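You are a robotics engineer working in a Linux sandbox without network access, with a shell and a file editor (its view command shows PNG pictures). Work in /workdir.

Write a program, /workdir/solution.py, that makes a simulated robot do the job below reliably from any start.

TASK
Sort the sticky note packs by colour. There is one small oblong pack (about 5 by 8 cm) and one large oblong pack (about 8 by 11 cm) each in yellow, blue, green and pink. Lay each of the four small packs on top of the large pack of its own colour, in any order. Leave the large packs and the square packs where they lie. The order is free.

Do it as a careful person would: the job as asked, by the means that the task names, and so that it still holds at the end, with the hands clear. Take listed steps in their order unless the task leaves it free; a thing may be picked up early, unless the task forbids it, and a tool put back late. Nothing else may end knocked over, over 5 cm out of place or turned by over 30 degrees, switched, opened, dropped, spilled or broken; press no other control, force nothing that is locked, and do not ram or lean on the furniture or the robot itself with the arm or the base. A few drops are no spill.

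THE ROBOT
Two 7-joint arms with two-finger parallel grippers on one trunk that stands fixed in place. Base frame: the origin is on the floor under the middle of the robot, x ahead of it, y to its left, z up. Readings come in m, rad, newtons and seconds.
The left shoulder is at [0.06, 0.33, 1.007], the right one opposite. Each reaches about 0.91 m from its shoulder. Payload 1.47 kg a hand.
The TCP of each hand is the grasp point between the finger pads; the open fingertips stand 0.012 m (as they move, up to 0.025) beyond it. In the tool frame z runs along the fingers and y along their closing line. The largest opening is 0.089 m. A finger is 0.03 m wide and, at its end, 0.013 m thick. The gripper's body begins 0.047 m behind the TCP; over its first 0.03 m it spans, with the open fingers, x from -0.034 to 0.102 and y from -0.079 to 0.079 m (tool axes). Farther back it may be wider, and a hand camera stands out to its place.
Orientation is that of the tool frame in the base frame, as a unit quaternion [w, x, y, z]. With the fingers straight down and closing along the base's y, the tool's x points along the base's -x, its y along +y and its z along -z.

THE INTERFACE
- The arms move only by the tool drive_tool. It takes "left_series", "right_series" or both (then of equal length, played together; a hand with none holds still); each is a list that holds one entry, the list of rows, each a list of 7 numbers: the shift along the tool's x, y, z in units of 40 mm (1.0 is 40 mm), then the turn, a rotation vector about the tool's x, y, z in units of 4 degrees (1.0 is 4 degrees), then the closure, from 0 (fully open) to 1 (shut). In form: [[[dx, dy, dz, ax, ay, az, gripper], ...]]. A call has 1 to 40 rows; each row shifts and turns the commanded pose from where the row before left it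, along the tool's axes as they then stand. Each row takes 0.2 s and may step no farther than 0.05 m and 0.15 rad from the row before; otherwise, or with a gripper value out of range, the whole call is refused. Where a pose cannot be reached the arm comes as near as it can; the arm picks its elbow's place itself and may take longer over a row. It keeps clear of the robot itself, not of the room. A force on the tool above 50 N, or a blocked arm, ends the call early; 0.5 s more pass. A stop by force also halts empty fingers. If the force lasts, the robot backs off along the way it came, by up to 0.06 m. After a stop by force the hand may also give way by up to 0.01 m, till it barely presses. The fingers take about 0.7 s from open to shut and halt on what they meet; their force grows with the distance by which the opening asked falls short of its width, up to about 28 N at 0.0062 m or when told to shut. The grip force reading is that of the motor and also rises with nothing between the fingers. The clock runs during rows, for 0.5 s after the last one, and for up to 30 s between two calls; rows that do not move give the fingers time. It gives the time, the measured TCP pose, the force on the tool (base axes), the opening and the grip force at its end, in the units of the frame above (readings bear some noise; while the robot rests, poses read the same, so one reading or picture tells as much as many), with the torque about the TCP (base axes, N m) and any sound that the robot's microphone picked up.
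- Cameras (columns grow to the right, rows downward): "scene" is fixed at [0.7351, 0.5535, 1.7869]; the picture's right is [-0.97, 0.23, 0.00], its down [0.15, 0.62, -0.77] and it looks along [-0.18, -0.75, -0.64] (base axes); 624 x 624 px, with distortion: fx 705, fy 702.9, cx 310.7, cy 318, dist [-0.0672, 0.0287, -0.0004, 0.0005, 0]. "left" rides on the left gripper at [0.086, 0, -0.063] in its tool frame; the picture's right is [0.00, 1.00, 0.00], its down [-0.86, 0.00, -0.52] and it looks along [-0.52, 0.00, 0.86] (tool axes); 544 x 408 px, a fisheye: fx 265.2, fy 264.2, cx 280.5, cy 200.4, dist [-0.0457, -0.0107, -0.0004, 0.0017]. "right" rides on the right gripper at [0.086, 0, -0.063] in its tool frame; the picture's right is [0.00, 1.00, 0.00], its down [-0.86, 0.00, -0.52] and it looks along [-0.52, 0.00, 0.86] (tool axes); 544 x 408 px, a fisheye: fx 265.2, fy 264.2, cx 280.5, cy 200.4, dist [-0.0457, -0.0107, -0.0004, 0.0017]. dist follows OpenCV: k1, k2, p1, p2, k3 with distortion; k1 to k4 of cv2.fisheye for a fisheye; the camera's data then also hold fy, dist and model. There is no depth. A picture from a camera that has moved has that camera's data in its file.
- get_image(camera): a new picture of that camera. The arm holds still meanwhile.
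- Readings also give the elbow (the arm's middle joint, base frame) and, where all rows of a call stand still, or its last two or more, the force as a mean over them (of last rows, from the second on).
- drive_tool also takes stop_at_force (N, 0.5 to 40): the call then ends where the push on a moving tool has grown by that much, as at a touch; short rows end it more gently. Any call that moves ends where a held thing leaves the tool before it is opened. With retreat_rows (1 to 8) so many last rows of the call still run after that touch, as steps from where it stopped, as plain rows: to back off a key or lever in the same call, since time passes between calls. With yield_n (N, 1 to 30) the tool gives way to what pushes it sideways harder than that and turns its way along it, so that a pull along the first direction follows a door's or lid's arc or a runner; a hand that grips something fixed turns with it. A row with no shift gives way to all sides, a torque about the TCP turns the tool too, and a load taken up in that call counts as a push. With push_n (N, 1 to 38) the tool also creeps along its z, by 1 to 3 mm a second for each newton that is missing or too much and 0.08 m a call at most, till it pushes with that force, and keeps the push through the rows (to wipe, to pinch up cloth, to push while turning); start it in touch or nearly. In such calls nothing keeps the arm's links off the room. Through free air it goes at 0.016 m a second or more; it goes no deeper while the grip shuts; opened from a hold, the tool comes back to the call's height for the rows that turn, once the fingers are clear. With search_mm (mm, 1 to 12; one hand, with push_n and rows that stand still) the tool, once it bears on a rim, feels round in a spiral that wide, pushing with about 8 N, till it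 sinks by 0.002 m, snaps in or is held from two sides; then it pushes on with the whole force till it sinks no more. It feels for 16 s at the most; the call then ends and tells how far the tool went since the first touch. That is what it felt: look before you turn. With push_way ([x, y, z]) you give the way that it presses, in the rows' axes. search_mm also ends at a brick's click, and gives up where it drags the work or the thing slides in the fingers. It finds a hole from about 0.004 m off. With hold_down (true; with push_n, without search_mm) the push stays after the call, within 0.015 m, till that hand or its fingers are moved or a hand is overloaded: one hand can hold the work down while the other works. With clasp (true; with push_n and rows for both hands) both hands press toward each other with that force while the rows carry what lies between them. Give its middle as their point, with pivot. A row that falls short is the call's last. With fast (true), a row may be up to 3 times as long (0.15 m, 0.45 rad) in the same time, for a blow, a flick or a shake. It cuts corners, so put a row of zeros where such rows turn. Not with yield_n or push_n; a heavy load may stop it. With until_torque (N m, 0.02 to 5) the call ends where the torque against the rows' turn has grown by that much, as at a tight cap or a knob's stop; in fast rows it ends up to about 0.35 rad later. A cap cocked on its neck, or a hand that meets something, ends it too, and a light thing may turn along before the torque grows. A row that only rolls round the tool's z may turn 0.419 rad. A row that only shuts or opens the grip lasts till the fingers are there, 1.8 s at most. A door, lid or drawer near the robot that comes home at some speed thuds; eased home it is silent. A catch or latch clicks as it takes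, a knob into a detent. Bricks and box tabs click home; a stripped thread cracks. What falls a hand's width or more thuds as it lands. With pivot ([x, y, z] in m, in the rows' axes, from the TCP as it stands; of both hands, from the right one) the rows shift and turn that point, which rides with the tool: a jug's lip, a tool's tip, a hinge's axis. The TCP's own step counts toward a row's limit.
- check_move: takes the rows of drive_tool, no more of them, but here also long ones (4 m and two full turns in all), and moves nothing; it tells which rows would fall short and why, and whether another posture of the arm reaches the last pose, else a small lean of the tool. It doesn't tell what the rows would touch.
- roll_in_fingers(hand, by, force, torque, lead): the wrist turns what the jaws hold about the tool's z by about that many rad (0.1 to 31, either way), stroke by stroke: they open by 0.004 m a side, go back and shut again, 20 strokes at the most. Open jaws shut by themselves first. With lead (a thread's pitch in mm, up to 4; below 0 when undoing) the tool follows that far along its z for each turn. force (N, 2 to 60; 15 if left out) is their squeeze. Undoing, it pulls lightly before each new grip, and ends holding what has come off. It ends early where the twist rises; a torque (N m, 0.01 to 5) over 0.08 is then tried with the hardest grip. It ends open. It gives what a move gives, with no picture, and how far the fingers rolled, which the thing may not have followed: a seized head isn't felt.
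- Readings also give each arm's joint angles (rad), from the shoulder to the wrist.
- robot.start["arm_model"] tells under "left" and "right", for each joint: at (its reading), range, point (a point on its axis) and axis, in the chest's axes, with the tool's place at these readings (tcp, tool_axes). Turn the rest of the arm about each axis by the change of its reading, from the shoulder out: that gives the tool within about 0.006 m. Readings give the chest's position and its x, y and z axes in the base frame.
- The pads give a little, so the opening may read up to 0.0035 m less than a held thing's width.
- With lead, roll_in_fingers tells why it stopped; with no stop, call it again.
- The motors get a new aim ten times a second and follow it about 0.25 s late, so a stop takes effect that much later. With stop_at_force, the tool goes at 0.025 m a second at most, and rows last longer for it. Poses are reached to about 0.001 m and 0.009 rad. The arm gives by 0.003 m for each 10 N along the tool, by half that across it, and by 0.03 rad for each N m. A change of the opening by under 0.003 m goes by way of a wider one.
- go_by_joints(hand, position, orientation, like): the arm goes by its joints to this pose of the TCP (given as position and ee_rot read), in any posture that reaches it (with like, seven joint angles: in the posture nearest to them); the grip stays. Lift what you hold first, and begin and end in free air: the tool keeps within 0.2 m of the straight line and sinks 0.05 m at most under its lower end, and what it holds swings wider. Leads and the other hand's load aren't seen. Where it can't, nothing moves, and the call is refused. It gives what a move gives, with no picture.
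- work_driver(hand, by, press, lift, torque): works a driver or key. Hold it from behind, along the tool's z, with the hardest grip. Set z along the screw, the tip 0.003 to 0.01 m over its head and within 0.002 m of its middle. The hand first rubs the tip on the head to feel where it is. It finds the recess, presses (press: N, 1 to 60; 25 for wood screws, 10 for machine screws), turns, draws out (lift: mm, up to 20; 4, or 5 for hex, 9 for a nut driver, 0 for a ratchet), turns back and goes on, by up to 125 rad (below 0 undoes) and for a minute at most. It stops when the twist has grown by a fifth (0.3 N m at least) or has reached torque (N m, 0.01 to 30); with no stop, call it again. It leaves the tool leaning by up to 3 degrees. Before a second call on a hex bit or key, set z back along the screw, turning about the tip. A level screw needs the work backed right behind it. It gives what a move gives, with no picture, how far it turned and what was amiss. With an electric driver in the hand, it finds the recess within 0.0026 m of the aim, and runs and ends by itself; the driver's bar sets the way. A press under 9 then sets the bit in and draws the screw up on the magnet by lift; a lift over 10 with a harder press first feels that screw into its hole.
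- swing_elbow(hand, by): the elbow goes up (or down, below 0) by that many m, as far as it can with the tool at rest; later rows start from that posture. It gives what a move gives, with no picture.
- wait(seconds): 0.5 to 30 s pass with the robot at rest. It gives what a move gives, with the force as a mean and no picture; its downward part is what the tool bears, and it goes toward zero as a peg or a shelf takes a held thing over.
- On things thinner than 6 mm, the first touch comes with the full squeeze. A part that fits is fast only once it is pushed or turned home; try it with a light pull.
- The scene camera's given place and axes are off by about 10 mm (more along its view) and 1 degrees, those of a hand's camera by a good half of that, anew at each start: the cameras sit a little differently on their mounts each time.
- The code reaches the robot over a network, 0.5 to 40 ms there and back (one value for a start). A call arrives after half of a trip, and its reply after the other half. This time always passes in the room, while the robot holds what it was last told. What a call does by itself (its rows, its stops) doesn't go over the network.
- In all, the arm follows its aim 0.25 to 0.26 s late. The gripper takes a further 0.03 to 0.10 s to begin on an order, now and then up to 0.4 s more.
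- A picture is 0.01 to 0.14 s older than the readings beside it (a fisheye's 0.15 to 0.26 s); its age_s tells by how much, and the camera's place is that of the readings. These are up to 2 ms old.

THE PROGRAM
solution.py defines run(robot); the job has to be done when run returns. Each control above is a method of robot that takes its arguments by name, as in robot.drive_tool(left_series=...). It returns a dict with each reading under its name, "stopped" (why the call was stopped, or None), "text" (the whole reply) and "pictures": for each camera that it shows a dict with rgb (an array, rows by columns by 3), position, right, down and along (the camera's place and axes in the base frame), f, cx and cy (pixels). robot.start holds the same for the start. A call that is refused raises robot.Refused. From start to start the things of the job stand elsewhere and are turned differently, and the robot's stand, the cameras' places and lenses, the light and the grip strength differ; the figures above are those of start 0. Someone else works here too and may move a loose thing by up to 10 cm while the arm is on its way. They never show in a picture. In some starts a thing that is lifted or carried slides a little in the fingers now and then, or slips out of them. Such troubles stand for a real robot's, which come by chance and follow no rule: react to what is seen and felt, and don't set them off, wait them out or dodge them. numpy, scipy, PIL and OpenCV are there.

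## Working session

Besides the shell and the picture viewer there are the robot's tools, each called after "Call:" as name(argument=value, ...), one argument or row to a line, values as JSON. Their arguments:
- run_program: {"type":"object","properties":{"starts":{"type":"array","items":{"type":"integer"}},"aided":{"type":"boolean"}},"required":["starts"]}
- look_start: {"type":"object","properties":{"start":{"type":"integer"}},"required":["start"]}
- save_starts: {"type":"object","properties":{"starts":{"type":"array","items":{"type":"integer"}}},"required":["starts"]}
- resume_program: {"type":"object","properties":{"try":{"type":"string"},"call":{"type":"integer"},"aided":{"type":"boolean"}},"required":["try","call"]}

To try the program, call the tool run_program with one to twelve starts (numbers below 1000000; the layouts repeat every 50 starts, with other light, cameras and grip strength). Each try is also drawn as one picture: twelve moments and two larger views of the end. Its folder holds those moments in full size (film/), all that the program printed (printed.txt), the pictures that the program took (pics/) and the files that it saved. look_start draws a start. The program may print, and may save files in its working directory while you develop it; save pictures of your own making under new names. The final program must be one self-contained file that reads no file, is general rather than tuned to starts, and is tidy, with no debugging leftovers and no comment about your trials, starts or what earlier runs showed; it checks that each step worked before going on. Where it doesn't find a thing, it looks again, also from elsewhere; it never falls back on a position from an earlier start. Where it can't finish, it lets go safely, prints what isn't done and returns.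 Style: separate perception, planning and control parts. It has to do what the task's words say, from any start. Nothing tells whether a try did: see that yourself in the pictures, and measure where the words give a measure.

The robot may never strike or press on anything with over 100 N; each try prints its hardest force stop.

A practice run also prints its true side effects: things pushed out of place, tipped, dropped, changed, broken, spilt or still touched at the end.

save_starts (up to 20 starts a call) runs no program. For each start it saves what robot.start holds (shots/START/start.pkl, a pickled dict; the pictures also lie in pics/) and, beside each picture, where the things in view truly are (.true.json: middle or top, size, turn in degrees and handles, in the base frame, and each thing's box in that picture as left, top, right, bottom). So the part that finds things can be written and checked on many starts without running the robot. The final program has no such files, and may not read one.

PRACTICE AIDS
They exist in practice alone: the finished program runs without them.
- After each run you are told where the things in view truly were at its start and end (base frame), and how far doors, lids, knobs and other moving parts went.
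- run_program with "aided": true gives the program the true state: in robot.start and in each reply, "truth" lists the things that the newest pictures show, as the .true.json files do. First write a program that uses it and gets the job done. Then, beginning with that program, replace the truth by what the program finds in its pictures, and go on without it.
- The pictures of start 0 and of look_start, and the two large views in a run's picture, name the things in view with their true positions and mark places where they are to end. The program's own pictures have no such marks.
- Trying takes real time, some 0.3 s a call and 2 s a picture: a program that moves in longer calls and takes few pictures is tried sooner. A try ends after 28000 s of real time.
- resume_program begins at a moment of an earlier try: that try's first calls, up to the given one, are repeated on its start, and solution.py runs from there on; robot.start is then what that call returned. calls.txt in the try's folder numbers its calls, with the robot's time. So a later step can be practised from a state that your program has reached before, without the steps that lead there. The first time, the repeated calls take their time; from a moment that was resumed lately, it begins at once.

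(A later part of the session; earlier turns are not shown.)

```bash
                path = list(grip.tool_at(poses))
                if self.is_clear(hand, path):
                    yield path

    def drawn_back(self, hand, pose):
        """A pose above and behind this one, with room to turn the hand."""
        shelf, shoulder = self.world.shelf, self.reaches[hand].shoulder[:2]
        spot = pose[:2] - shelf.inward * max(0, 0.17 + shelf.doubt - shelf.depth(pose))
        radius = np.linalg.norm(spot - shoulder)
        spot = shoulder + (spot - shoulder) * np.clip(radius, 0.42, 0.6) / radius
        return np.r_[spot, max(pose[2], self.world.height + 0.18), pose[3], 0, max(pose[5], -35 * DEG)]

    def travel_paths(self, hand, start, goal):
        """Paths of an empty hand, the shortest first."""
        reach, level = self.reaches[hand], self.world.height + TRAVEL_HEIGHT
        rise, fall = (moved(pose, up=max(0, level - pose[2])) for pose in (start, goal))
        rise[:2] -= 0.4 * (rise[2] - start[2]) * direction(start[3])
        fall[:2] -= 0.4 * (fall[2] - goal[2]) * direction(goal[3])
        leave, arrive = self.drawn_back(hand, rise), self.drawn_back(hand, fall)
        middle = (leave + arrive) / 2
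        middle[:2] = reach.shoulder[:2] + 0.45 * direction(reach.azimuth(middle))
        middle[2] += 0.05
        for via in ([], [arrive], [leave], [leave, arrive], [leave, middle, arrive]):
            path = [start, rise, *via, fall, goal]
            path = [start] + [b for a, b in zip(path, path[1:]) if np.abs(a - b).max() > 1e-6]
            if len(path) == 1 or self.is_clear(hand, path):
                yield path

    def hover(self, hand, pose):
        """A pose over a pack from where the camera sees it and its surroundings."""
        options = np.array([moved(pose * [1, 1, 1, 1, 0, 1], -back * direction(pose[3]), up=up)
                            for back, up in ((0.035, 0.055), (0.05, 0.055), (0.02, 0.045), (0.05, 0.04), (0, 0.03))])
        return options[np.isfinite(self.strain(hand, options)).argmax()]

    def viewpoints(self, hand, target, height, turn=0.0, lean=35 * DEG, aside=0.0):
        """Poses from which the hand's camera sees a spot, as near as may be to the wished-for one, with their costs."""
        reach, shelf = self.reaches[hand], self.world.shelf
        azimuth = reach.azimuth(target)
        turns, leans, backs, outs = (a.ravel() for a in np.meshgrid(
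            np.arange(-60, 61, 15) * DEG, np.array([-10, 0, 10, 20]) * DEG, np.arange(0, 0.31, 0.03), np.arange(0, 0.21, 0.04)))
        headings, leans = azimuth + turn + turns, lean + leans
        ahead = height * np.tan(lean - CAMERA_TILT + 6 * DEG) * direction(headings).T
        cameras = np.c_[target[:2] + aside * shelf.along_axis - ahead - np.outer(backs, direction(azimuth))
                        - np.outer(outs, shelf.inward), np.full(len(backs), self.world.height + height)]
        axes = turned(headings, 0, -leans) @ FINGERS_DOWN
        poses = np.c_[cameras + axes @ (PINCH - CAMERA), headings, 0 * leans, -leans]
        sight = np.einsum("ni,nij->nj", np.r_[target[:2], self.world.height] - cameras, axes)
        upward = np.arctan2(sight[:, 0], sight[:, 2]) + CAMERA_TILT
        sideways = np.arcsin(sight[:, 1] / np.linalg.norm(sight, axis=1))
        costs = 0.3 * self.strain(hand, poses) + np.abs(turns) + np.abs(leans - lean) + 2 * (backs + outs) / height
        costs[(upward < -8 * DEG) | (upward > 30 * DEG) | (np.abs(sideways) > 38 * DEG)] = np.inf
        costs[poses[:, 2] < self.world.height + TRAVEL_HEIGHT] = np.inf
        return [(costs[i], poses[i]) for i in np.argsort(costs)[:40:8] if np.isfinite(costs[i])]

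    def rest(self, hand):
        """Where an idle hand waits, out of the other's way and above everything."""
        shoulder = self.reaches[hand].shoulder
        way = np.sign(shoulder[1]) * 25 * DEG
        return np.r_[shoulder[:2] + 0.36 * direction(way), self.world.height + 0.29, way, 0, -15 * DEG]
E
cat > src/e_control.py <<'E'


# ======================================================================================
# Control
# ======================================================================================

class Setback(Exception):
    """A step did not go as planned; the job goes on from what the cameras show."""


class Slipped(Setback):
    """The pack has left the fingers."""


class Arm:
    """One arm with its gripper and camera."""
    ROW_TIME, ROW_SHIFT, ROW_TURN, MAX_ROWS = 0.2, 0.04, 4 * DEG, 40
    TOUCH_FORCE, SLIDE_FORCE = 3.0, 5.0

    def __init__(self, robot, hand):
        self.robot, self.hand = robot, hand
        self.reading = robot.start
        self.reach = Reach(robot.start["arm_model"][hand], robot.start["chest position"], robot.start["chest axes"])
        self.mount = Mount()
        self.calibrated = False
        self.closure = 0.0
        self.grip = None
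        self.aim = self.pose

    def frame(self):
        w, x, y, z = self.reading[f"{self.hand}_ee_rot"]
        return np.array(self.reading[f"{self.hand}_position"]), Rotation.from_quat([x, y, z, w]).as_matrix()

    @property
    def pose(self):
        """The measured tool pose; its heading tells which way round the wrist is turned."""
        pose = tool_pose(*self.frame())
        wound = self.reach.azimuth(pose) + self.reach.roll_sense * self.reading[f"{self.hand}_joint angles"][6]
        pose[3] = wound + wrap(pose[3] - wound)
        return pose

    @property
    def opening(self):
        return self.reading[f"{self.hand}_opening"]

    @property
    def gripping(self):
        """Whether the fingers are as far apart as a small pack is wide."""
        return abs(self.opening - GRIP_WIDTH - 0.003) < 0.008

    def _rows(self, poses):
        positions, axes = tool_frame(np.concatenate([[self.aim], poses]))
        back = np.swapaxes(axes[:-1], 1, 2)
        shifts = np.einsum("nij,nj->ni", back, np.diff(positions, axis=0)) / self.ROW_SHIFT
        turns = Rotation.from_matrix(back @ axes[1:]).as_rotvec() / self.ROW_TURN
        return np.c_[shifts, turns, np.full(len(poses), self.closure)].tolist()

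    def can_follow(self, path):
        """Ask the robot whether it can follow a path without falling short or meeting itself."""
        poses = interpolate([self.aim, *path], 0.08, 0.3)
        if len(poses) > self.MAX_ROWS:
            poses = np.array(path)
        try:
            return "fall short" not in self.robot.check_move(**{f"{self.hand}_series": [self._rows(poses)]})["text"]
        except self.robot.Refused:
            return False

    def _drive(self, path, speed, **options):
        """Follow a path; returns why the robot stopped early, if it did."""
        poses = interpolate([self.aim, *path], speed * self.ROW_TIME, min(0.13, 2 * speed))
        for part in np.array_split(poses, -(-len(poses) // self.MAX_ROWS)):
            try:
                self.reading = self.robot.drive_tool(**{f"{self.hand}_series": [self._rows(part)]}, **options)
            except self.robot.Refused as refusal:
                raise Setback(f"a move was refused: {refusal}") from refusal
            stopped, lag = self.reading["stopped"], self.pose - part[-1]
            lag[3] = wrap(lag[3])
            self.aim = part[-1] + (lag if stopped or "push_n" in options else 0.3 * lag.clip(-0.005, 0.005))
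            if self.grip is not None and (not self.gripping or "left the tool" in (stopped or "")):
                self.grip = None
                raise Slipped("the pack slipped out of the fingers")
            if stopped:
                return stopped
            if np.linalg.norm(lag[:3]) > 0.015 or np.abs(lag[3:]).max() > 0.1:
                return "the arm fell short"
        return None

    def move(self, path, speed=0.2, **options):
        stopped = self._drive(path, speed, **options)
        if stopped:
            raise Setback(stopped)

    def feel_down(self, pose):
        """Go slowly to a pose; returns whether the tool touched something on the way."""
        return self._drive([pose], 0.011, stop_at_force=self.TOUCH_FORCE) is not None

    def slide_to(self, pose):
        down = tool_frame(self.aim)[1].T @ -UP
        self.move([pose], 0.025, push_n=self.SLIDE_FORCE, push_way=down.tolist())

    def choose_opening(self, opening):
        """Set the opening that the fingers take during the next move."""
        self.closure = float(np.clip(1 - opening / MAX_OPENING, 0, 1))

    def set_fingers(self, opening):
        self.choose_opening(opening)
        self._drive([self.aim], 0.1)

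    def look(self):
        self.reading = self.robot.wait(seconds=0.5)
        picture = self.robot.get_image(camera=self.hand)["pictures"][self.hand]
        return View(picture, self.mount, self.frame(), self.opening)


class Job:
    ROUNDS = 3
    ATTEMPTS = 24           # for one pack in one round
    SURVEY_HEIGHT = 0.36    # of the camera above the counter
    CLOSE_HEIGHT = 0.2
    NEAT = 0.010            # how far a small pack's middle may be from its large pack's

    def __init__(self, robot):
        self.robot = robot
        self.world = World()
        self.arms = {hand: Arm(robot, hand) for hand in HANDS}
        self.planner = Planner(self.world, {hand: arm.reach for hand, arm in self.arms.items()})
        self.active = None
        self.last_seen = {}
        self.failed_poses = []
        self.done = set()

    # ---- moving ----

    def travel(self, arm, goal, opening=None):
        if opening is not None:
            arm.choose_opening(opening)
        for path in self.planner.travel_paths(arm.hand, arm.aim, goal):
            if arm.can_follow(path):
                return arm.move(path[1:] or path)
        raise Setback("no clear way there")

    def park(self, arm):
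        """Bring a hand to rest; one that has done no work yet is not turned."""
        rest = self.planner.rest(arm.hand)
        if arm.aim[5] > -10 * DEG:
            rest[3:] = arm.aim[3:] + [arm.reach.azimuth(rest) - arm.reach.azimuth(arm.aim), 0, 0]
        if np.linalg.norm(arm.aim[:3] - rest[:3]) > 0.03:
            self.travel(arm, rest, MAX_OPENING)

    def use(self, hand):
        """Make a hand the working one: the other gets out of its way, and its camera is calibrated once."""
        arm = self.arms[hand]
        if hand != self.active:
            for other in self.arms.values():
                if other is not arm:
                    self.park(other)
            self.active = hand
        if not arm.calibrated:
            self.calibrate(arm)
        return arm

    # ---- looking ----

    def view_from(self, arm, target, height, **wishes):
        for _, pose in self.planner.viewpoints(arm.hand, target, height, **wishes):
            try:
                self.travel(arm, pose, MAX_OPENING)
            except Setback:
                continue
            return arm.look()
        raise Setback("no place to look from")

    def look_at(self, target, height, **wishes):
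        """A view of a spot, by the working hand unless the other is much better placed."""
        def cost(hand):
            options = self.planner.viewpoints(hand, target, height, **wishes)
            return options[0][0] + 1.5 * (hand != self.active) if options else np.inf
        return self.view_from(self.use(min(HANDS, key=cost)), target, height, **wishes)

    def observe(self, view, held=()):
        """Update the map with a view; returns the packs that it confirms."""
        confirmed = self.world.update(view, held)
        self.last_seen.update({(p.kind, p.colour): p.xy.copy() for p in self.world.packs})
        return confirmed

    def scene_view(self):
        return View(self.robot.get_image(camera="scene")["pictures"]["scene"], Mount())

    def calibrate(self, arm):
        """Learn how the hand's camera sits, from three differently turned views of the same packs."""
        spots = np.array([p.xy for p in self.world.packs])
        crowds = [spots[np.linalg.norm(spots - spot, axis=1) < 0.25] for spot in spots]
        crowds.sort(key=lambda crowd: abs(np.linalg.norm(crowd.mean(axis=0) - arm.reach.shoulder[:2]) - 0.55)
                    - 0.03 * len(crowd))
        first = not any(a.calibrated for a in self.arms.values())
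        sense = 1 if arm.aim[3] > arm.reach.azimuth(arm.aim) else -1
        views = []
        for crowd in crowds[:3]:
            for turn, lean, height in ((60, 15, 0.30), (-45, 30, 0.27), (0, 48, 0.33)):
                try:
                    views.append(self.view_from(arm, crowd.mean(axis=0), height, turn=sense * turn * DEG, lean=lean * DEG))
                except Setback:
                    continue
            result = calibrate(views, self.world.height, 0.02 if first else 0.001) if len(views) >= 3 else None
            if result is not None:
                arm.mount, height = result
                arm.calibrated = True
                self.world.height = height if first else self.world.height
                return views
        raise Setback(f"the {arm.hand} camera could not be calibrated")

    def sketch(self):
        """A rough map from the first pictures; if they show too little, from new ones with the hands drawn in."""
        pictures, top = self.robot.start["pictures"], self.world.height + THICKNESS
        views = [View(pictures["scene"], Mount())]
        views += [View(pictures[hand], arm.mount, arm.frame(), arm.opening) for hand, arm in self.arms.items()]
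        sightings = []
        for lift in (None, 0.0, 0.08):
            if lift is not None:
                for arm in self.arms.values():
                    arm.move([np.r_[moved(self.planner.rest(arm.hand), up=lift)[:3], arm.aim[3:]]])
                views = [self.scene_view()] + [arm.look() for arm in self.arms.values()]
            for view in views:
                sightings += [fit.pack for fit in detect_packs(view, top)]
                packs = self.main_group(merge_sightings(sightings))
                if sum(p.kind == "large" for p in packs) >= 3 and len(packs) >= 8:
                    self.world.packs, self.world.shelf = packs, Shelf(packs, doubt=0.06)
                    return
        raise Setback("the row of large packs is not to be seen")

    @staticmethod
    def main_group(packs):
        """The packs without stray look-alikes far from the others."""
        return [p for p in packs if sum(np.linalg.norm(p.xy - q.xy) < 0.24 for q in packs) > 1]

    def survey(self):
        """Map the packs and the shelf with a calibrated hand camera."""
        self.sketch()
        world = self.world
        spots = [p.xy for p in world.packs if p.kind != "square"]
        hand = min(HANDS, key=lambda h: sum(np.linalg.norm(s - self.arms[h].reach.shoulder[:2]) ** 4 for s in spots))
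        self.use(hand)
        sightings = []
        while spots:
            end = min(spots, key=world.shelf.along)
            crowd = [s for s in spots if np.linalg.norm(s - end) < 0.32]
            spots = [s for s in spots if np.linalg.norm(s - end) >= 0.32]
            view = self.look_at(np.mean(crowd, axis=0), self.SURVEY_HEIGHT)
            sightings.append((view, detect_packs(view, world.height + THICKNESS, max_grain=world.SHARP)))
        fine = [world.refit(view, fit.pack, [], ()).pack if fit.pack.kind != "small" else fit.pack
                for view, fits in sightings for fit in fits]
        world.packs = self.main_group(merge_sightings(fine))
        for view, _ in sightings:
            self.observe(view)
        for kind, colour in itertools.product(("large", "small"), COLOURS):
            self.locate(kind, colour)
        if sum(p.kind == "large" for p in world.packs) < 2:
            raise Setback("the row of large packs is not to be seen")
        world.shelf = Shelf(world.packs, doubt=0.0)

    def search_views(self, kind, colour):
        """Views in which to look for a missing pack: near its last place, where the scene camera hints, everywhere."""
        shelf, near = self.world.shelf, self.last_seen.get((kind, colour))
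        close = self.CLOSE_HEIGHT if shelf.doubt == 0 else self.SURVEY_HEIGHT
        plan = [] if near is None else [(near, close, 0.0), (near, close, 0.1), (near, close, -0.1), (near, 0.3, 0.0)]
        for target, height, aside in plan:
            yield target, dict(height=height, aside=aside)
        for fit in detect_packs(self.scene_view(), self.world.height + THICKNESS):
            if (fit.pack.kind, fit.pack.colour) == (kind, colour) and self.world.holds(fit.pack):
                yield fit.pack.xy, dict(height=close)
        for along, depth in itertools.product(np.arange(0.12, shelf.length, 0.24), np.arange(0.14, 0.7, 0.24)):
            if depth < shelf.FRONT or along > shelf.table_start - 0.12:
                yield shelf.point(along, depth), dict(height=0.27)

    def locate(self, kind, colour):
        """A pack from the map; one that is missing there is searched for."""
        if self.world.find(kind, colour) is None:
            for target, wishes in self.search_views(kind, colour):
                try:
                    view = self.look_at(target, **wishes)
                except Setback:
                    continue
                self.observe(view)
                if kind == "small" and self.world.find(kind, colour) is None:
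                    self.world.recover(view, colour, target)
                if self.world.find(kind, colour) is not None:
                    break
        return self.world.find(kind, colour)

    def check_stack(self, colour):
        """Look at a stack from the side, where the upper pack's edge shows; returns whether it is right."""
        for aside in (0.09, -0.09, 0.0):
            small, large = self.world.find("small", colour), self.world.find("large", colour)
            if small is None or large is None:
                return False
            if small in self.observe(self.look_at(large.xy, self.CLOSE_HEIGHT, aside=aside)):
                return self.world.stack_error(colour) < self.NEAT
        self.world.packs = self.world.others(small)
        return False

    # ---- handling a pack ----

    def next_step(self, small, large):
        for step in itertools.islice(self.planner.steps(small, large, self.active), 60):
            if not any(hand == step.hand and np.abs(step.pose - pose).max() < 0.005 for hand, pose in self.failed_poses):
                return step
        return None

    def approach(self, small, large):
        """Hover over the pack until a fresh look and the plan agree; returns the step to take, if there is one."""
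        looked = False
        for _ in range(4):
            step = self.next_step(small, large)
            if step is None:
                return None
            arm = self.use(step.hand)
            hover = self.planner.hover(step.hand, step.pose)
            if looked and np.linalg.norm(hover[:3] - arm.aim[:3]) < 0.035 and abs(hover[3] - arm.aim[3]) < 0.35:
                return step
            try:
                self.travel(arm, hover, MAX_OPENING)
            except Setback:
                self.failed_poses.append((step.hand, step.pose))
                raise
            looked = small in self.observe(arm.look())
            if not looked:
                self.world.packs = self.world.others(small)
            if not looked or large not in self.world.packs:
                raise Setback("a pack is no longer where it was")
        return step

    def descend(self, arm, step, depth, rest=()):
        """Feel down to `depth` under the step's pose; returns by how much the fingertips stopped above that pose."""
        drawn_in = (PINCH[2] - fingertip_reach(step.opening)) * -tool_frame(step.pose)[1][2, 2]
        path = [moved(step.pose, -0.008 * direction(step.pose[3]), up=0.03), moved(step.pose, up=0.016 - drawn_in)]
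        if not arm.can_follow([*path, step.pose, *rest]):
            raise Setback("the arm cannot reach the pack this way")
        arm.choose_opening(step.opening)
        arm.move(path, 0.06)
        if not arm.feel_down(moved(step.pose, up=-depth - drawn_in)):
            return None
        return arm.pose[2] + drawn_in - step.pose[2]

    def back_off(self, arm):
        arm.move([moved(arm.aim, up=0.012), moved(arm.aim, -0.02 * direction(arm.aim[3]), up=0.045)], 0.08)

    def slide(self, arm, step, small):
        touch = self.descend(arm, step, 0.006, [step.end])
        try:
            if touch is None or abs(touch) > 0.006:
                raise Setback("the fingertips did not meet the pack's top")
            arm.slide_to(arm.aim + step.end - step.pose)
            small.pose, small.grain = small.pose + step.end - step.pose, np.inf
        finally:
            self.back_off(arm)

    def pick(self, arm, grasp, small):
        """Grip the pack and lift it; returns the tool poses passed on the way up."""
        touch = self.descend(arm, grasp, 0.003, self.planner.lifted(grasp))
        rise = 0.0 if touch is None else touch + 0.0008
        if rise > 0.0045:
            self.back_off(arm)
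            raise Setback("a finger landed on something")
        arm.move([moved(grasp.pose, up=rise)], 0.02)
        arm.set_fingers(GRIP_WIDTH - 0.025)
        if not arm.gripping:
            arm.set_fingers(grasp.opening)
            self.back_off(arm)
            raise Setback("the fingers did not close on the pack")
        arm.grip = grasp.grip
        self.world.packs.remove(small)
        arm.move(self.planner.lifted(grasp), 0.08)

    def look_in_hand(self, arm, colour):
        """See how the pack sits in the fingers now, and update the map round it."""
        view = arm.look()
        guess = Pack(colour, "small", arm.grip.pack_at(arm.pose))
        fit = fit_pack(view, guess, np.array([0.006, 0.006, 0.004, 0.02, 0.03, 0.1]), reaches=(0.012, 0.006, 0.003, 0.0015))
        if not arm.gripping:
            arm.grip = None
            raise Slipped("the pack slipped out of the fingers")
        if fit.firm:
            pitch = fit.pack.pose[5]
            arm.grip = Grip(pitch - arm.pose[5], (arm.pose[:3] - fit.pack.pose[:3]) @ turned(*arm.pose[3:5], pitch))
        return self.observe(view, [fit.pack if fit.firm else guess])

    def carry(self, arm, goal):
        halt = self.planner.stand_off(goal)
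        for path in itertools.islice(self.planner.carry_paths(arm.hand, arm.grip, arm.aim, halt), 8):
            if arm.can_follow(path):
                return arm.move(path[1:], 0.16)
        raise Setback("no clear way to carry the pack")

    def bring_to_large(self, arm, colour):
        """Carry the pack until its large pack is seen just ahead; returns the pose to lay it down in."""
        seen = False
        for _ in range(5):
            large = self.world.find("large", colour)
            if large is None:
                break
            cost, goal = self.planner.placement(arm.hand, arm.grip, large, leeway=7 * DEG)
            if np.isinf(cost) or self.world.above(large):
                raise Setback("the pack cannot be laid on its large pack with this grip")
            held, halt = arm.grip.pack_at(arm.aim), self.planner.stand_off(goal)
            if seen and np.linalg.norm(held[:2] - halt[:2]) < 0.06 and abs(held[3] - halt[3]) < 0.5:
                return goal
            self.carry(arm, goal)
            seen = self.world.find("large", colour) in self.look_in_hand(arm, colour)
        raise Setback("the large pack is no longer where it was")

    def lay_down(self, arm, colour, goal):
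        """Lower the pack until it touches, and let go."""
        grip = arm.grip
        path = self.planner.lowering(grip, arm.aim, goal)
        if not (self.planner.is_clear(arm.hand, path) and arm.can_follow([*path, grip.tool_at(goal)])):
            raise Setback("no clear way to the pack's place")
        arm.move(path[1:], 0.08)
        arm.feel_down(moved(grip.tool_at(goal), up=-0.006))
        self.release(arm, colour)

    def release(self, arm, colour):
        pack = Pack(colour, "small", arm.grip.pack_at(arm.pose))
        arm.grip = None
        arm.set_fingers(arm.opening + 0.016)
        self.world.packs.append(self.world.resting(pack, self.world.packs))
        self.last_seen["small", colour] = pack.xy
        self.back_off(arm)

    def set_down_nearby(self, arm, colour):
        """Put the held pack down, at the nearest free spot if there is one."""
        held = Pack(colour, "small", arm.grip.pack_at(arm.aim))
        shifts = [length * direction(way) for length in np.arange(0, 0.2, 0.02) for way in np.arange(0, 360, 30) * DEG]
        for shift in shifts:
            there = held.at([*(held.xy + shift), self.world.height + CARRY_HEIGHT + THICKNESS, held.heading, 0, 0])
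            if self.world.shelf.carries(there.xy) and self.planner.is_free(there, 0.02):
                path = [arm.aim, arm.grip.tool_at(there.pose), moved(arm.grip.tool_at(there.pose), up=0.008 - CARRY_HEIGHT)]
                if self.planner.is_clear(arm.hand, path) and arm.can_follow(path):
                    arm.move(path[1:], 0.08)
                    break
        arm.feel_down(np.r_[arm.aim[:2], self.world.height - 0.003, arm.aim[3:]])
        self.release(arm, colour)

    def transfer(self, arm, step, small):
        colour = small.colour
        try:
            try:
                self.pick(arm, step.grasp, small)
                if step.spot is None:
                    self.lay_down(arm, colour, self.bring_to_large(arm, colour))
                else:
                    self.carry(arm, step.spot)
                    self.look_in_hand(arm, colour)
                    if not self.planner.is_free(small.at(step.spot), 0.01):
                        raise Setback("the spot for the pack is no longer free")
                    self.lay_down(arm, colour, step.spot)
            except Setback:
                if arm.grip is not None:
                    self.set_down_nearby(arm, colour)
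                raise
        except Slipped:
            self.last_seen["small", colour] = arm.pose[:2]
            raise

    def sort(self, colour):
        """Work on one small pack until it lies on its large pack; returns whether it does."""
        for _ in range(self.ATTEMPTS):
            step = None
            try:
                if self.world.stack_error(colour) < self.NEAT and self.check_stack(colour):
                    return True
                large, small = self.locate("large", colour), self.locate("small", colour)
                if small is None or large is None:
                    print(f"{colour}: a pack cannot be found")
                    return False
                if self.world.stack_error(colour) < self.NEAT:
                    continue
                if self.world.above(small) or any(p is not small for p in self.world.above(large)):
                    print(f"{colour}: another pack lies in the way")
                    return False
                step = self.approach(small, large)
                if step is None:
                    print(f"{colour}: no way to take hold of the small pack")
                    return False
                if isinstance(step, Slide):
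                    self.slide(self.arms[step.hand], step, small)
                else:
                    self.transfer(self.arms[step.hand], step, small)
            except Slipped as slip:
                print(f"{colour}: {slip}")
            except Setback as setback:
                print(f"{colour}: {setback}")
                if step is not None:
                    self.failed_poses.append((step.hand, step.pose))
        return False

    # ---- the whole job ----

    def order(self):
        """The far end of the row first, so that no pack is carried past a finished stack."""
        def place(colour):
            large = self.world.find("large", colour)
            return np.inf if large is None else self.world.shelf.along(large.xy)
        return sorted(COLOURS, key=place)

    def work(self):
        self.survey()
        for _ in range(self.ROUNDS):
            for colour in self.order():
                if colour not in self.done and self.sort(colour):
                    self.done.add(colour)
            self.done = {colour for colour in reversed(self.order()) if colour in self.done and self.check_stack(colour)}
            if len(self.done) == len(COLOURS):
                return
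            self.failed_poses.clear()

    def finish(self):
        """Let go of anything held, draw the hands clear and say what is left undone."""
        for arm in self.arms.values():
            try:
                if arm.grip is not None:
                    arm.feel_down(np.r_[arm.aim[:2], self.world.height - 0.003, arm.aim[3:]])
                    arm.grip = None
                    arm.set_fingers(arm.opening + 0.016)
                if self.world.shelf is not None:
                    self.park(arm)
            except Setback as setback:
                print(f"The {arm.hand} hand could not be drawn back: {setback}")
        missing = [colour for colour in COLOURS if colour not in self.done]
        if missing:
            print("Not done: no small pack was seen on its large pack for " + ", ".join(missing) + ".")
        else:
            print("Done: each small pack lies on the large pack of its colour.")


def run(robot):
    job = Job(robot)
    try:
        job.work()
    except Setback as setback:
        print(f"Stopped: {setback}")
    finally:
        job.finish()
E
cat > t_plan.py <<'E'
from devlib import *
def truepacks(s):
    P=[]
    for t in labelled(s):
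        h=np.radians(t['yaw']); 
        if t['kind']=='square' or 1: P.append(Pack(t['colour'],t['kind'],np.array([*t['centre'][:2],0.93,h,0,0])))
    R,o=shelf(s)
    for (x,y),c in SQ.items():
        p=R@[x,y,0]+o
        if not any(np.hypot(*(q.xy-p[:2]))<.03 for q in P if q.kind=='square'):
            yaw={.149:-94,.267:-81,.019:-93,.709:-73,.832:-111,.55:-105,.959:-57,.9:-80}[y]
            P.append(Pack(c,'square',np.array([p[0],p[1],.93,np.radians(yaw)+np.arctan2(R[1,0],R[0,0]),0,0])))
    return P
def setup(s):
    d=load(s);w=World();w.packs=truepacks(s)
    b=w.find('small','blue');b.pose=w.resting(b,w.others(b)).pose
    w.shelf=Shelf(w.packs,0)
    return w,Planner(w,{h:Reach(d['arm_model'][h],d['chest position'],d['chest axes']) for h in HANDS})
if __name__=='__main__':
  for s in map(int,sys.argv[1:]):
    w,pl=setup(s);out=f'{s}:';t0=time.time();hand=None
    for c in ['pink','green','blue','yellow']:
        sm,la=w.find('small',c),w.find('large',c);out+=' |'+c[0]
        for k in range(4):
            st=next(pl.steps(sm,la,hand),None)
            if st is None: out+=' NONE';break
            hand=st.hand
            if isinstance(st,Slide):
                d=st.end-st.pose;out+=f' slide{hand[0]}({np.hypot(*d[:2])*100:.0f}cm,{d[3]/DEG:.0f})';sm.pose=w.resting(sm.at(sm.pose+d),w.others(sm)).pose
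            elif st.spot is not None: out+=f' relay{hand[0]}{st.spot[:2].round(2)}';sm.pose=st.spot
            else:
                g=st.grasp;cost,goal=pl.placement(hand,g.grip,la)
                out+=f' {hand[0]} L{g.grip.lean/DEG:.0f} o{g.grip.pinch[0]*1000:.0f} t{wrap(goal[3]-la.heading,np.pi)/DEG:.0f} c{g.cost:.1f}+{cost:.1f}';sm.pose=goal;break
    print(out,f'{time.time()-t0:.0f}s',flush=True)
E
export OMP_NUM_THREADS=1 OPENBLAS_NUM_THREADS=1; timeout 500 python3 t_plan.py $(seq 0 14) > /tmp/a 2>&1 & timeout 500 python3 t_plan.py $(seq 15 29) >/tmp/b 2>&1; wait; cat /tmp/a /tmp/b
```

```text
0: |p r L40 o0 t80 c0.4+1.2 |g r L50 o8 t-90 c1.9+0.0 |b r L55 o-8 t-90 c0.9+0.1 |y r L45 o0 t-90 c0.5+0.0 1s
1: |p l L40 o0 t80 c0.2+1.2 |g l L45 o0 t-90 c0.5+0.0 |b l L55 o-8 t-90 c0.8+0.1 |y l L45 o0 t-90 c0.5+0.0 1s
2: |p r L40 o-8 t80 c0.7+1.1 |g r L50 o0 t-90 c1.2+0.0 |b r L55 o0 t-90 c0.8+0.1 |y r L50 o0 t-90 c0.8+0.0 1s
3: |p l L40 o0 t80 c0.3+1.2 |g l L45 o8 t-90 c1.0+0.4 |b l L55 o-8 t-90 c0.8+0.1 |y l L40 o-8 t-90 c0.5+0.0 0s
4: |p l L40 o0 t80 c0.4+1.2 |g l L45 o8 t-20 c1.0+0.0 |b l L55 o-8 t-90 c0.8+0.1 |y l L45 o0 t-90 c0.8+0.0 1s
5: |p l L40 o0 t80 c0.3+1.2 |g l L45 o8 t-90 c1.0+0.4 |b l L55 o-8 t-90 c0.8+0.1 |y l L40 o-8 t-90 c0.8+0.0 0s
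6: |p l L40 o0 t80 c0.2+1.2 |g l L45 o0 t-90 c0.5+0.0 |b l L55 o-8 t-90 c0.8+0.1 |y l L45 o0 t-90 c0.5+0.0 1s
7: |p l L40 o0 t80 c0.2+1.2 |g l L45 o8 t-90 c1.0+0.4 |b l L55 o-8 t-90 c0.8+0.1 |y l L40 o-8 t-90 c1.4+0.0 0s
8: |p l L40 o0 t80 c0.2+1.3 |g l L45 o8 t-90 c0.9+0.7 |b l L55 o-8 t-90 c0.8+0.1 |y l L40 o0 t20 c0.2+0.0 0s
9: |p l L35 o-8 t80 c0.9+1.1 |g l L45 o8 t-90 c1.0+0.4 |b l L55 o-8 t-90 c0.8+0.1 |y l L45 o0 t-90 c0.8+0.0 0s
10: |p r L40 o-8 t80 c0.7+1.1 |g slider(2cm,20) r L50 o0 t-90 c0.8+0.0 |b r L55 o-8 t-90 c0.8+0.1 |y r L35 o0 t-90 c0.2+0.1 3s
11: |p l L40 o0 t80 c0.4+1.2 |g l L45 o8 t-10 c1.0+0.0 |b l L55 o-8 t-90 c0.8+0.1 |y l L45 o0 t-90 c0.6+0.0 1s
12: |p l L40 o0 t80 c0.4+1.2 |g l L45 o8 t-90 c1.0+0.4 |b l L55 o-8 t-90 c0.8+0.1 |y l L45 o0 t-90 c0.8+0.0 0s
13: |p l L40 o0 t80 c0.3+1.2 |g l L45 o8 t-90 c1.0+0.4 |b l L55 o-8 t-90 c0.8+0.1 |y l L45 o0 t-90 c0.6+0.0 1s
14: |p relayl[0.71 0.15] r L45 o-8 t80 c0.8+1.1 |g l L55 o8 t-20 c2.5+1.0 |b l L55 o-8 t-90 c0.8+0.3 |y l L45 o0 t-90 c0.6+0.1 2s
15: |p l L40 o0 t80 c0.2+1.2 |g l L50 o-16 t-90 c2.1+0.0 |b l L55 o-8 t-90 c0.8+0.1 |y l L45 o0 t-90 c0.4+0.0 1s
16: |p l L40 o0 t80 c0.2+1.3 |g l L45 o8 t-90 c0.9+0.7 |b l L55 o-8 t-90 c0.8+0.1 |y l L40 o0 t-10 c0.3+0.0 0s
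17: |p relayl[ 0.7  -0.19] r L40 o0 t80 c0.4+1.3 |g slider(2cm,40) r L50 o-16 t-90 c2.3+0.0 |b slider(13cm,-20) r L45 o0 t-90 c1.0+0.2 |y r L35 o0 t20 c0.2+0.0 26s
18: |p l L40 o0 t80 c0.2+1.2 |g l L45 o0 t-90 c0.5+0.0 |b l L55 o-8 t-90 c0.8+0.1 |y l L45 o0 t-90 c0.5+0.0 1s
19: |p l L40 o0 t80 c0.3+1.3 |g l L45 o8 t-90 c0.9+0.7 |b l L55 o-8 t-90 c0.8+0.1 |y l L40 o0 t0 c0.2+0.0 0s
20: |p l L35 o-8 t80 c1.1+1.1 |g l L45 o8 t-90 c1.0+0.4 |b l L55 o-8 t-90 c0.8+0.1 |y l L40 o-8 t-90 c0.5+0.0 0s
21: |p l L35 o-8 t80 c0.5+1.1 |g l L45 o0 t-90 c0.7+0.0 |b l L55 o-8 t-90 c0.8+0.1 |y l L45 o0 t-90 c0.5+0.0 0s
22: |p l L35 o-8 t80 c0.5+1.2 |g l L45 o8 t0 c1.0+0.0 |b l L55 o-8 t-90 c0.8+0.1 |y l L35 o-16 t-90 c1.6+0.3 0s
23: |p l L40 o0 t80 c0.3+1.2 |g l L45 o8 t-90 c1.0+0.4 |b l L55 o-8 t-90 c0.8+0.1 |y l L40 o-8 t-90 c0.7+0.0 0s
24: |p l L40 o0 t80 c0.5+1.2 |g l L45 o8 t-90 c1.0+0.4 |b l L55 o-8 t-90 c0.8+0.1 |y l L45 o0 t-90 c0.7+0.0 0s
25: |p r L40 o-8 t60 c0.7+1.4 |g slider(2cm,0) r L40 o0 t-30 c0.3+0.3 |b r L55 o-22 t80 c1.5+0.5 |y r L45 o0 t-90 c0.7+0.1 2s
26: |p r L40 o0 t80 c0.2+1.2 |g slider(2cm,-40) r L50 o-16 t-90 c1.8+0.0 |b r L55 o-8 t-90 c0.9+0.1 |y r L45 o0 t-90 c0.7+0.0 7s
27: |p l L40 o0 t80 c0.2+1.2 |g slidel(3cm,0) l L55 o-22 t-90 c2.3+0.1 |b l L55 o-8 t-90 c0.8+0.1 |y l L40 o0 t-90 c1.2+0.6 1s
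28: |p l L40 o0 t80 c0.2+1.2 |g l L50 o0 t-90 c2.1+0.0 |b l L55 o-8 t-90 c0.8+0.1 |y l L45 o0 t-90 c0.5+0.0 1s
29: |p r L40 o0 t80 c0.4+1.2 |g r L50 o8 t-90 c1.9+0.0 |b r L55 o-8 t-90 c0.8+0.1 |y r L45 o0 t-90 c0.4+0.0 1s
```

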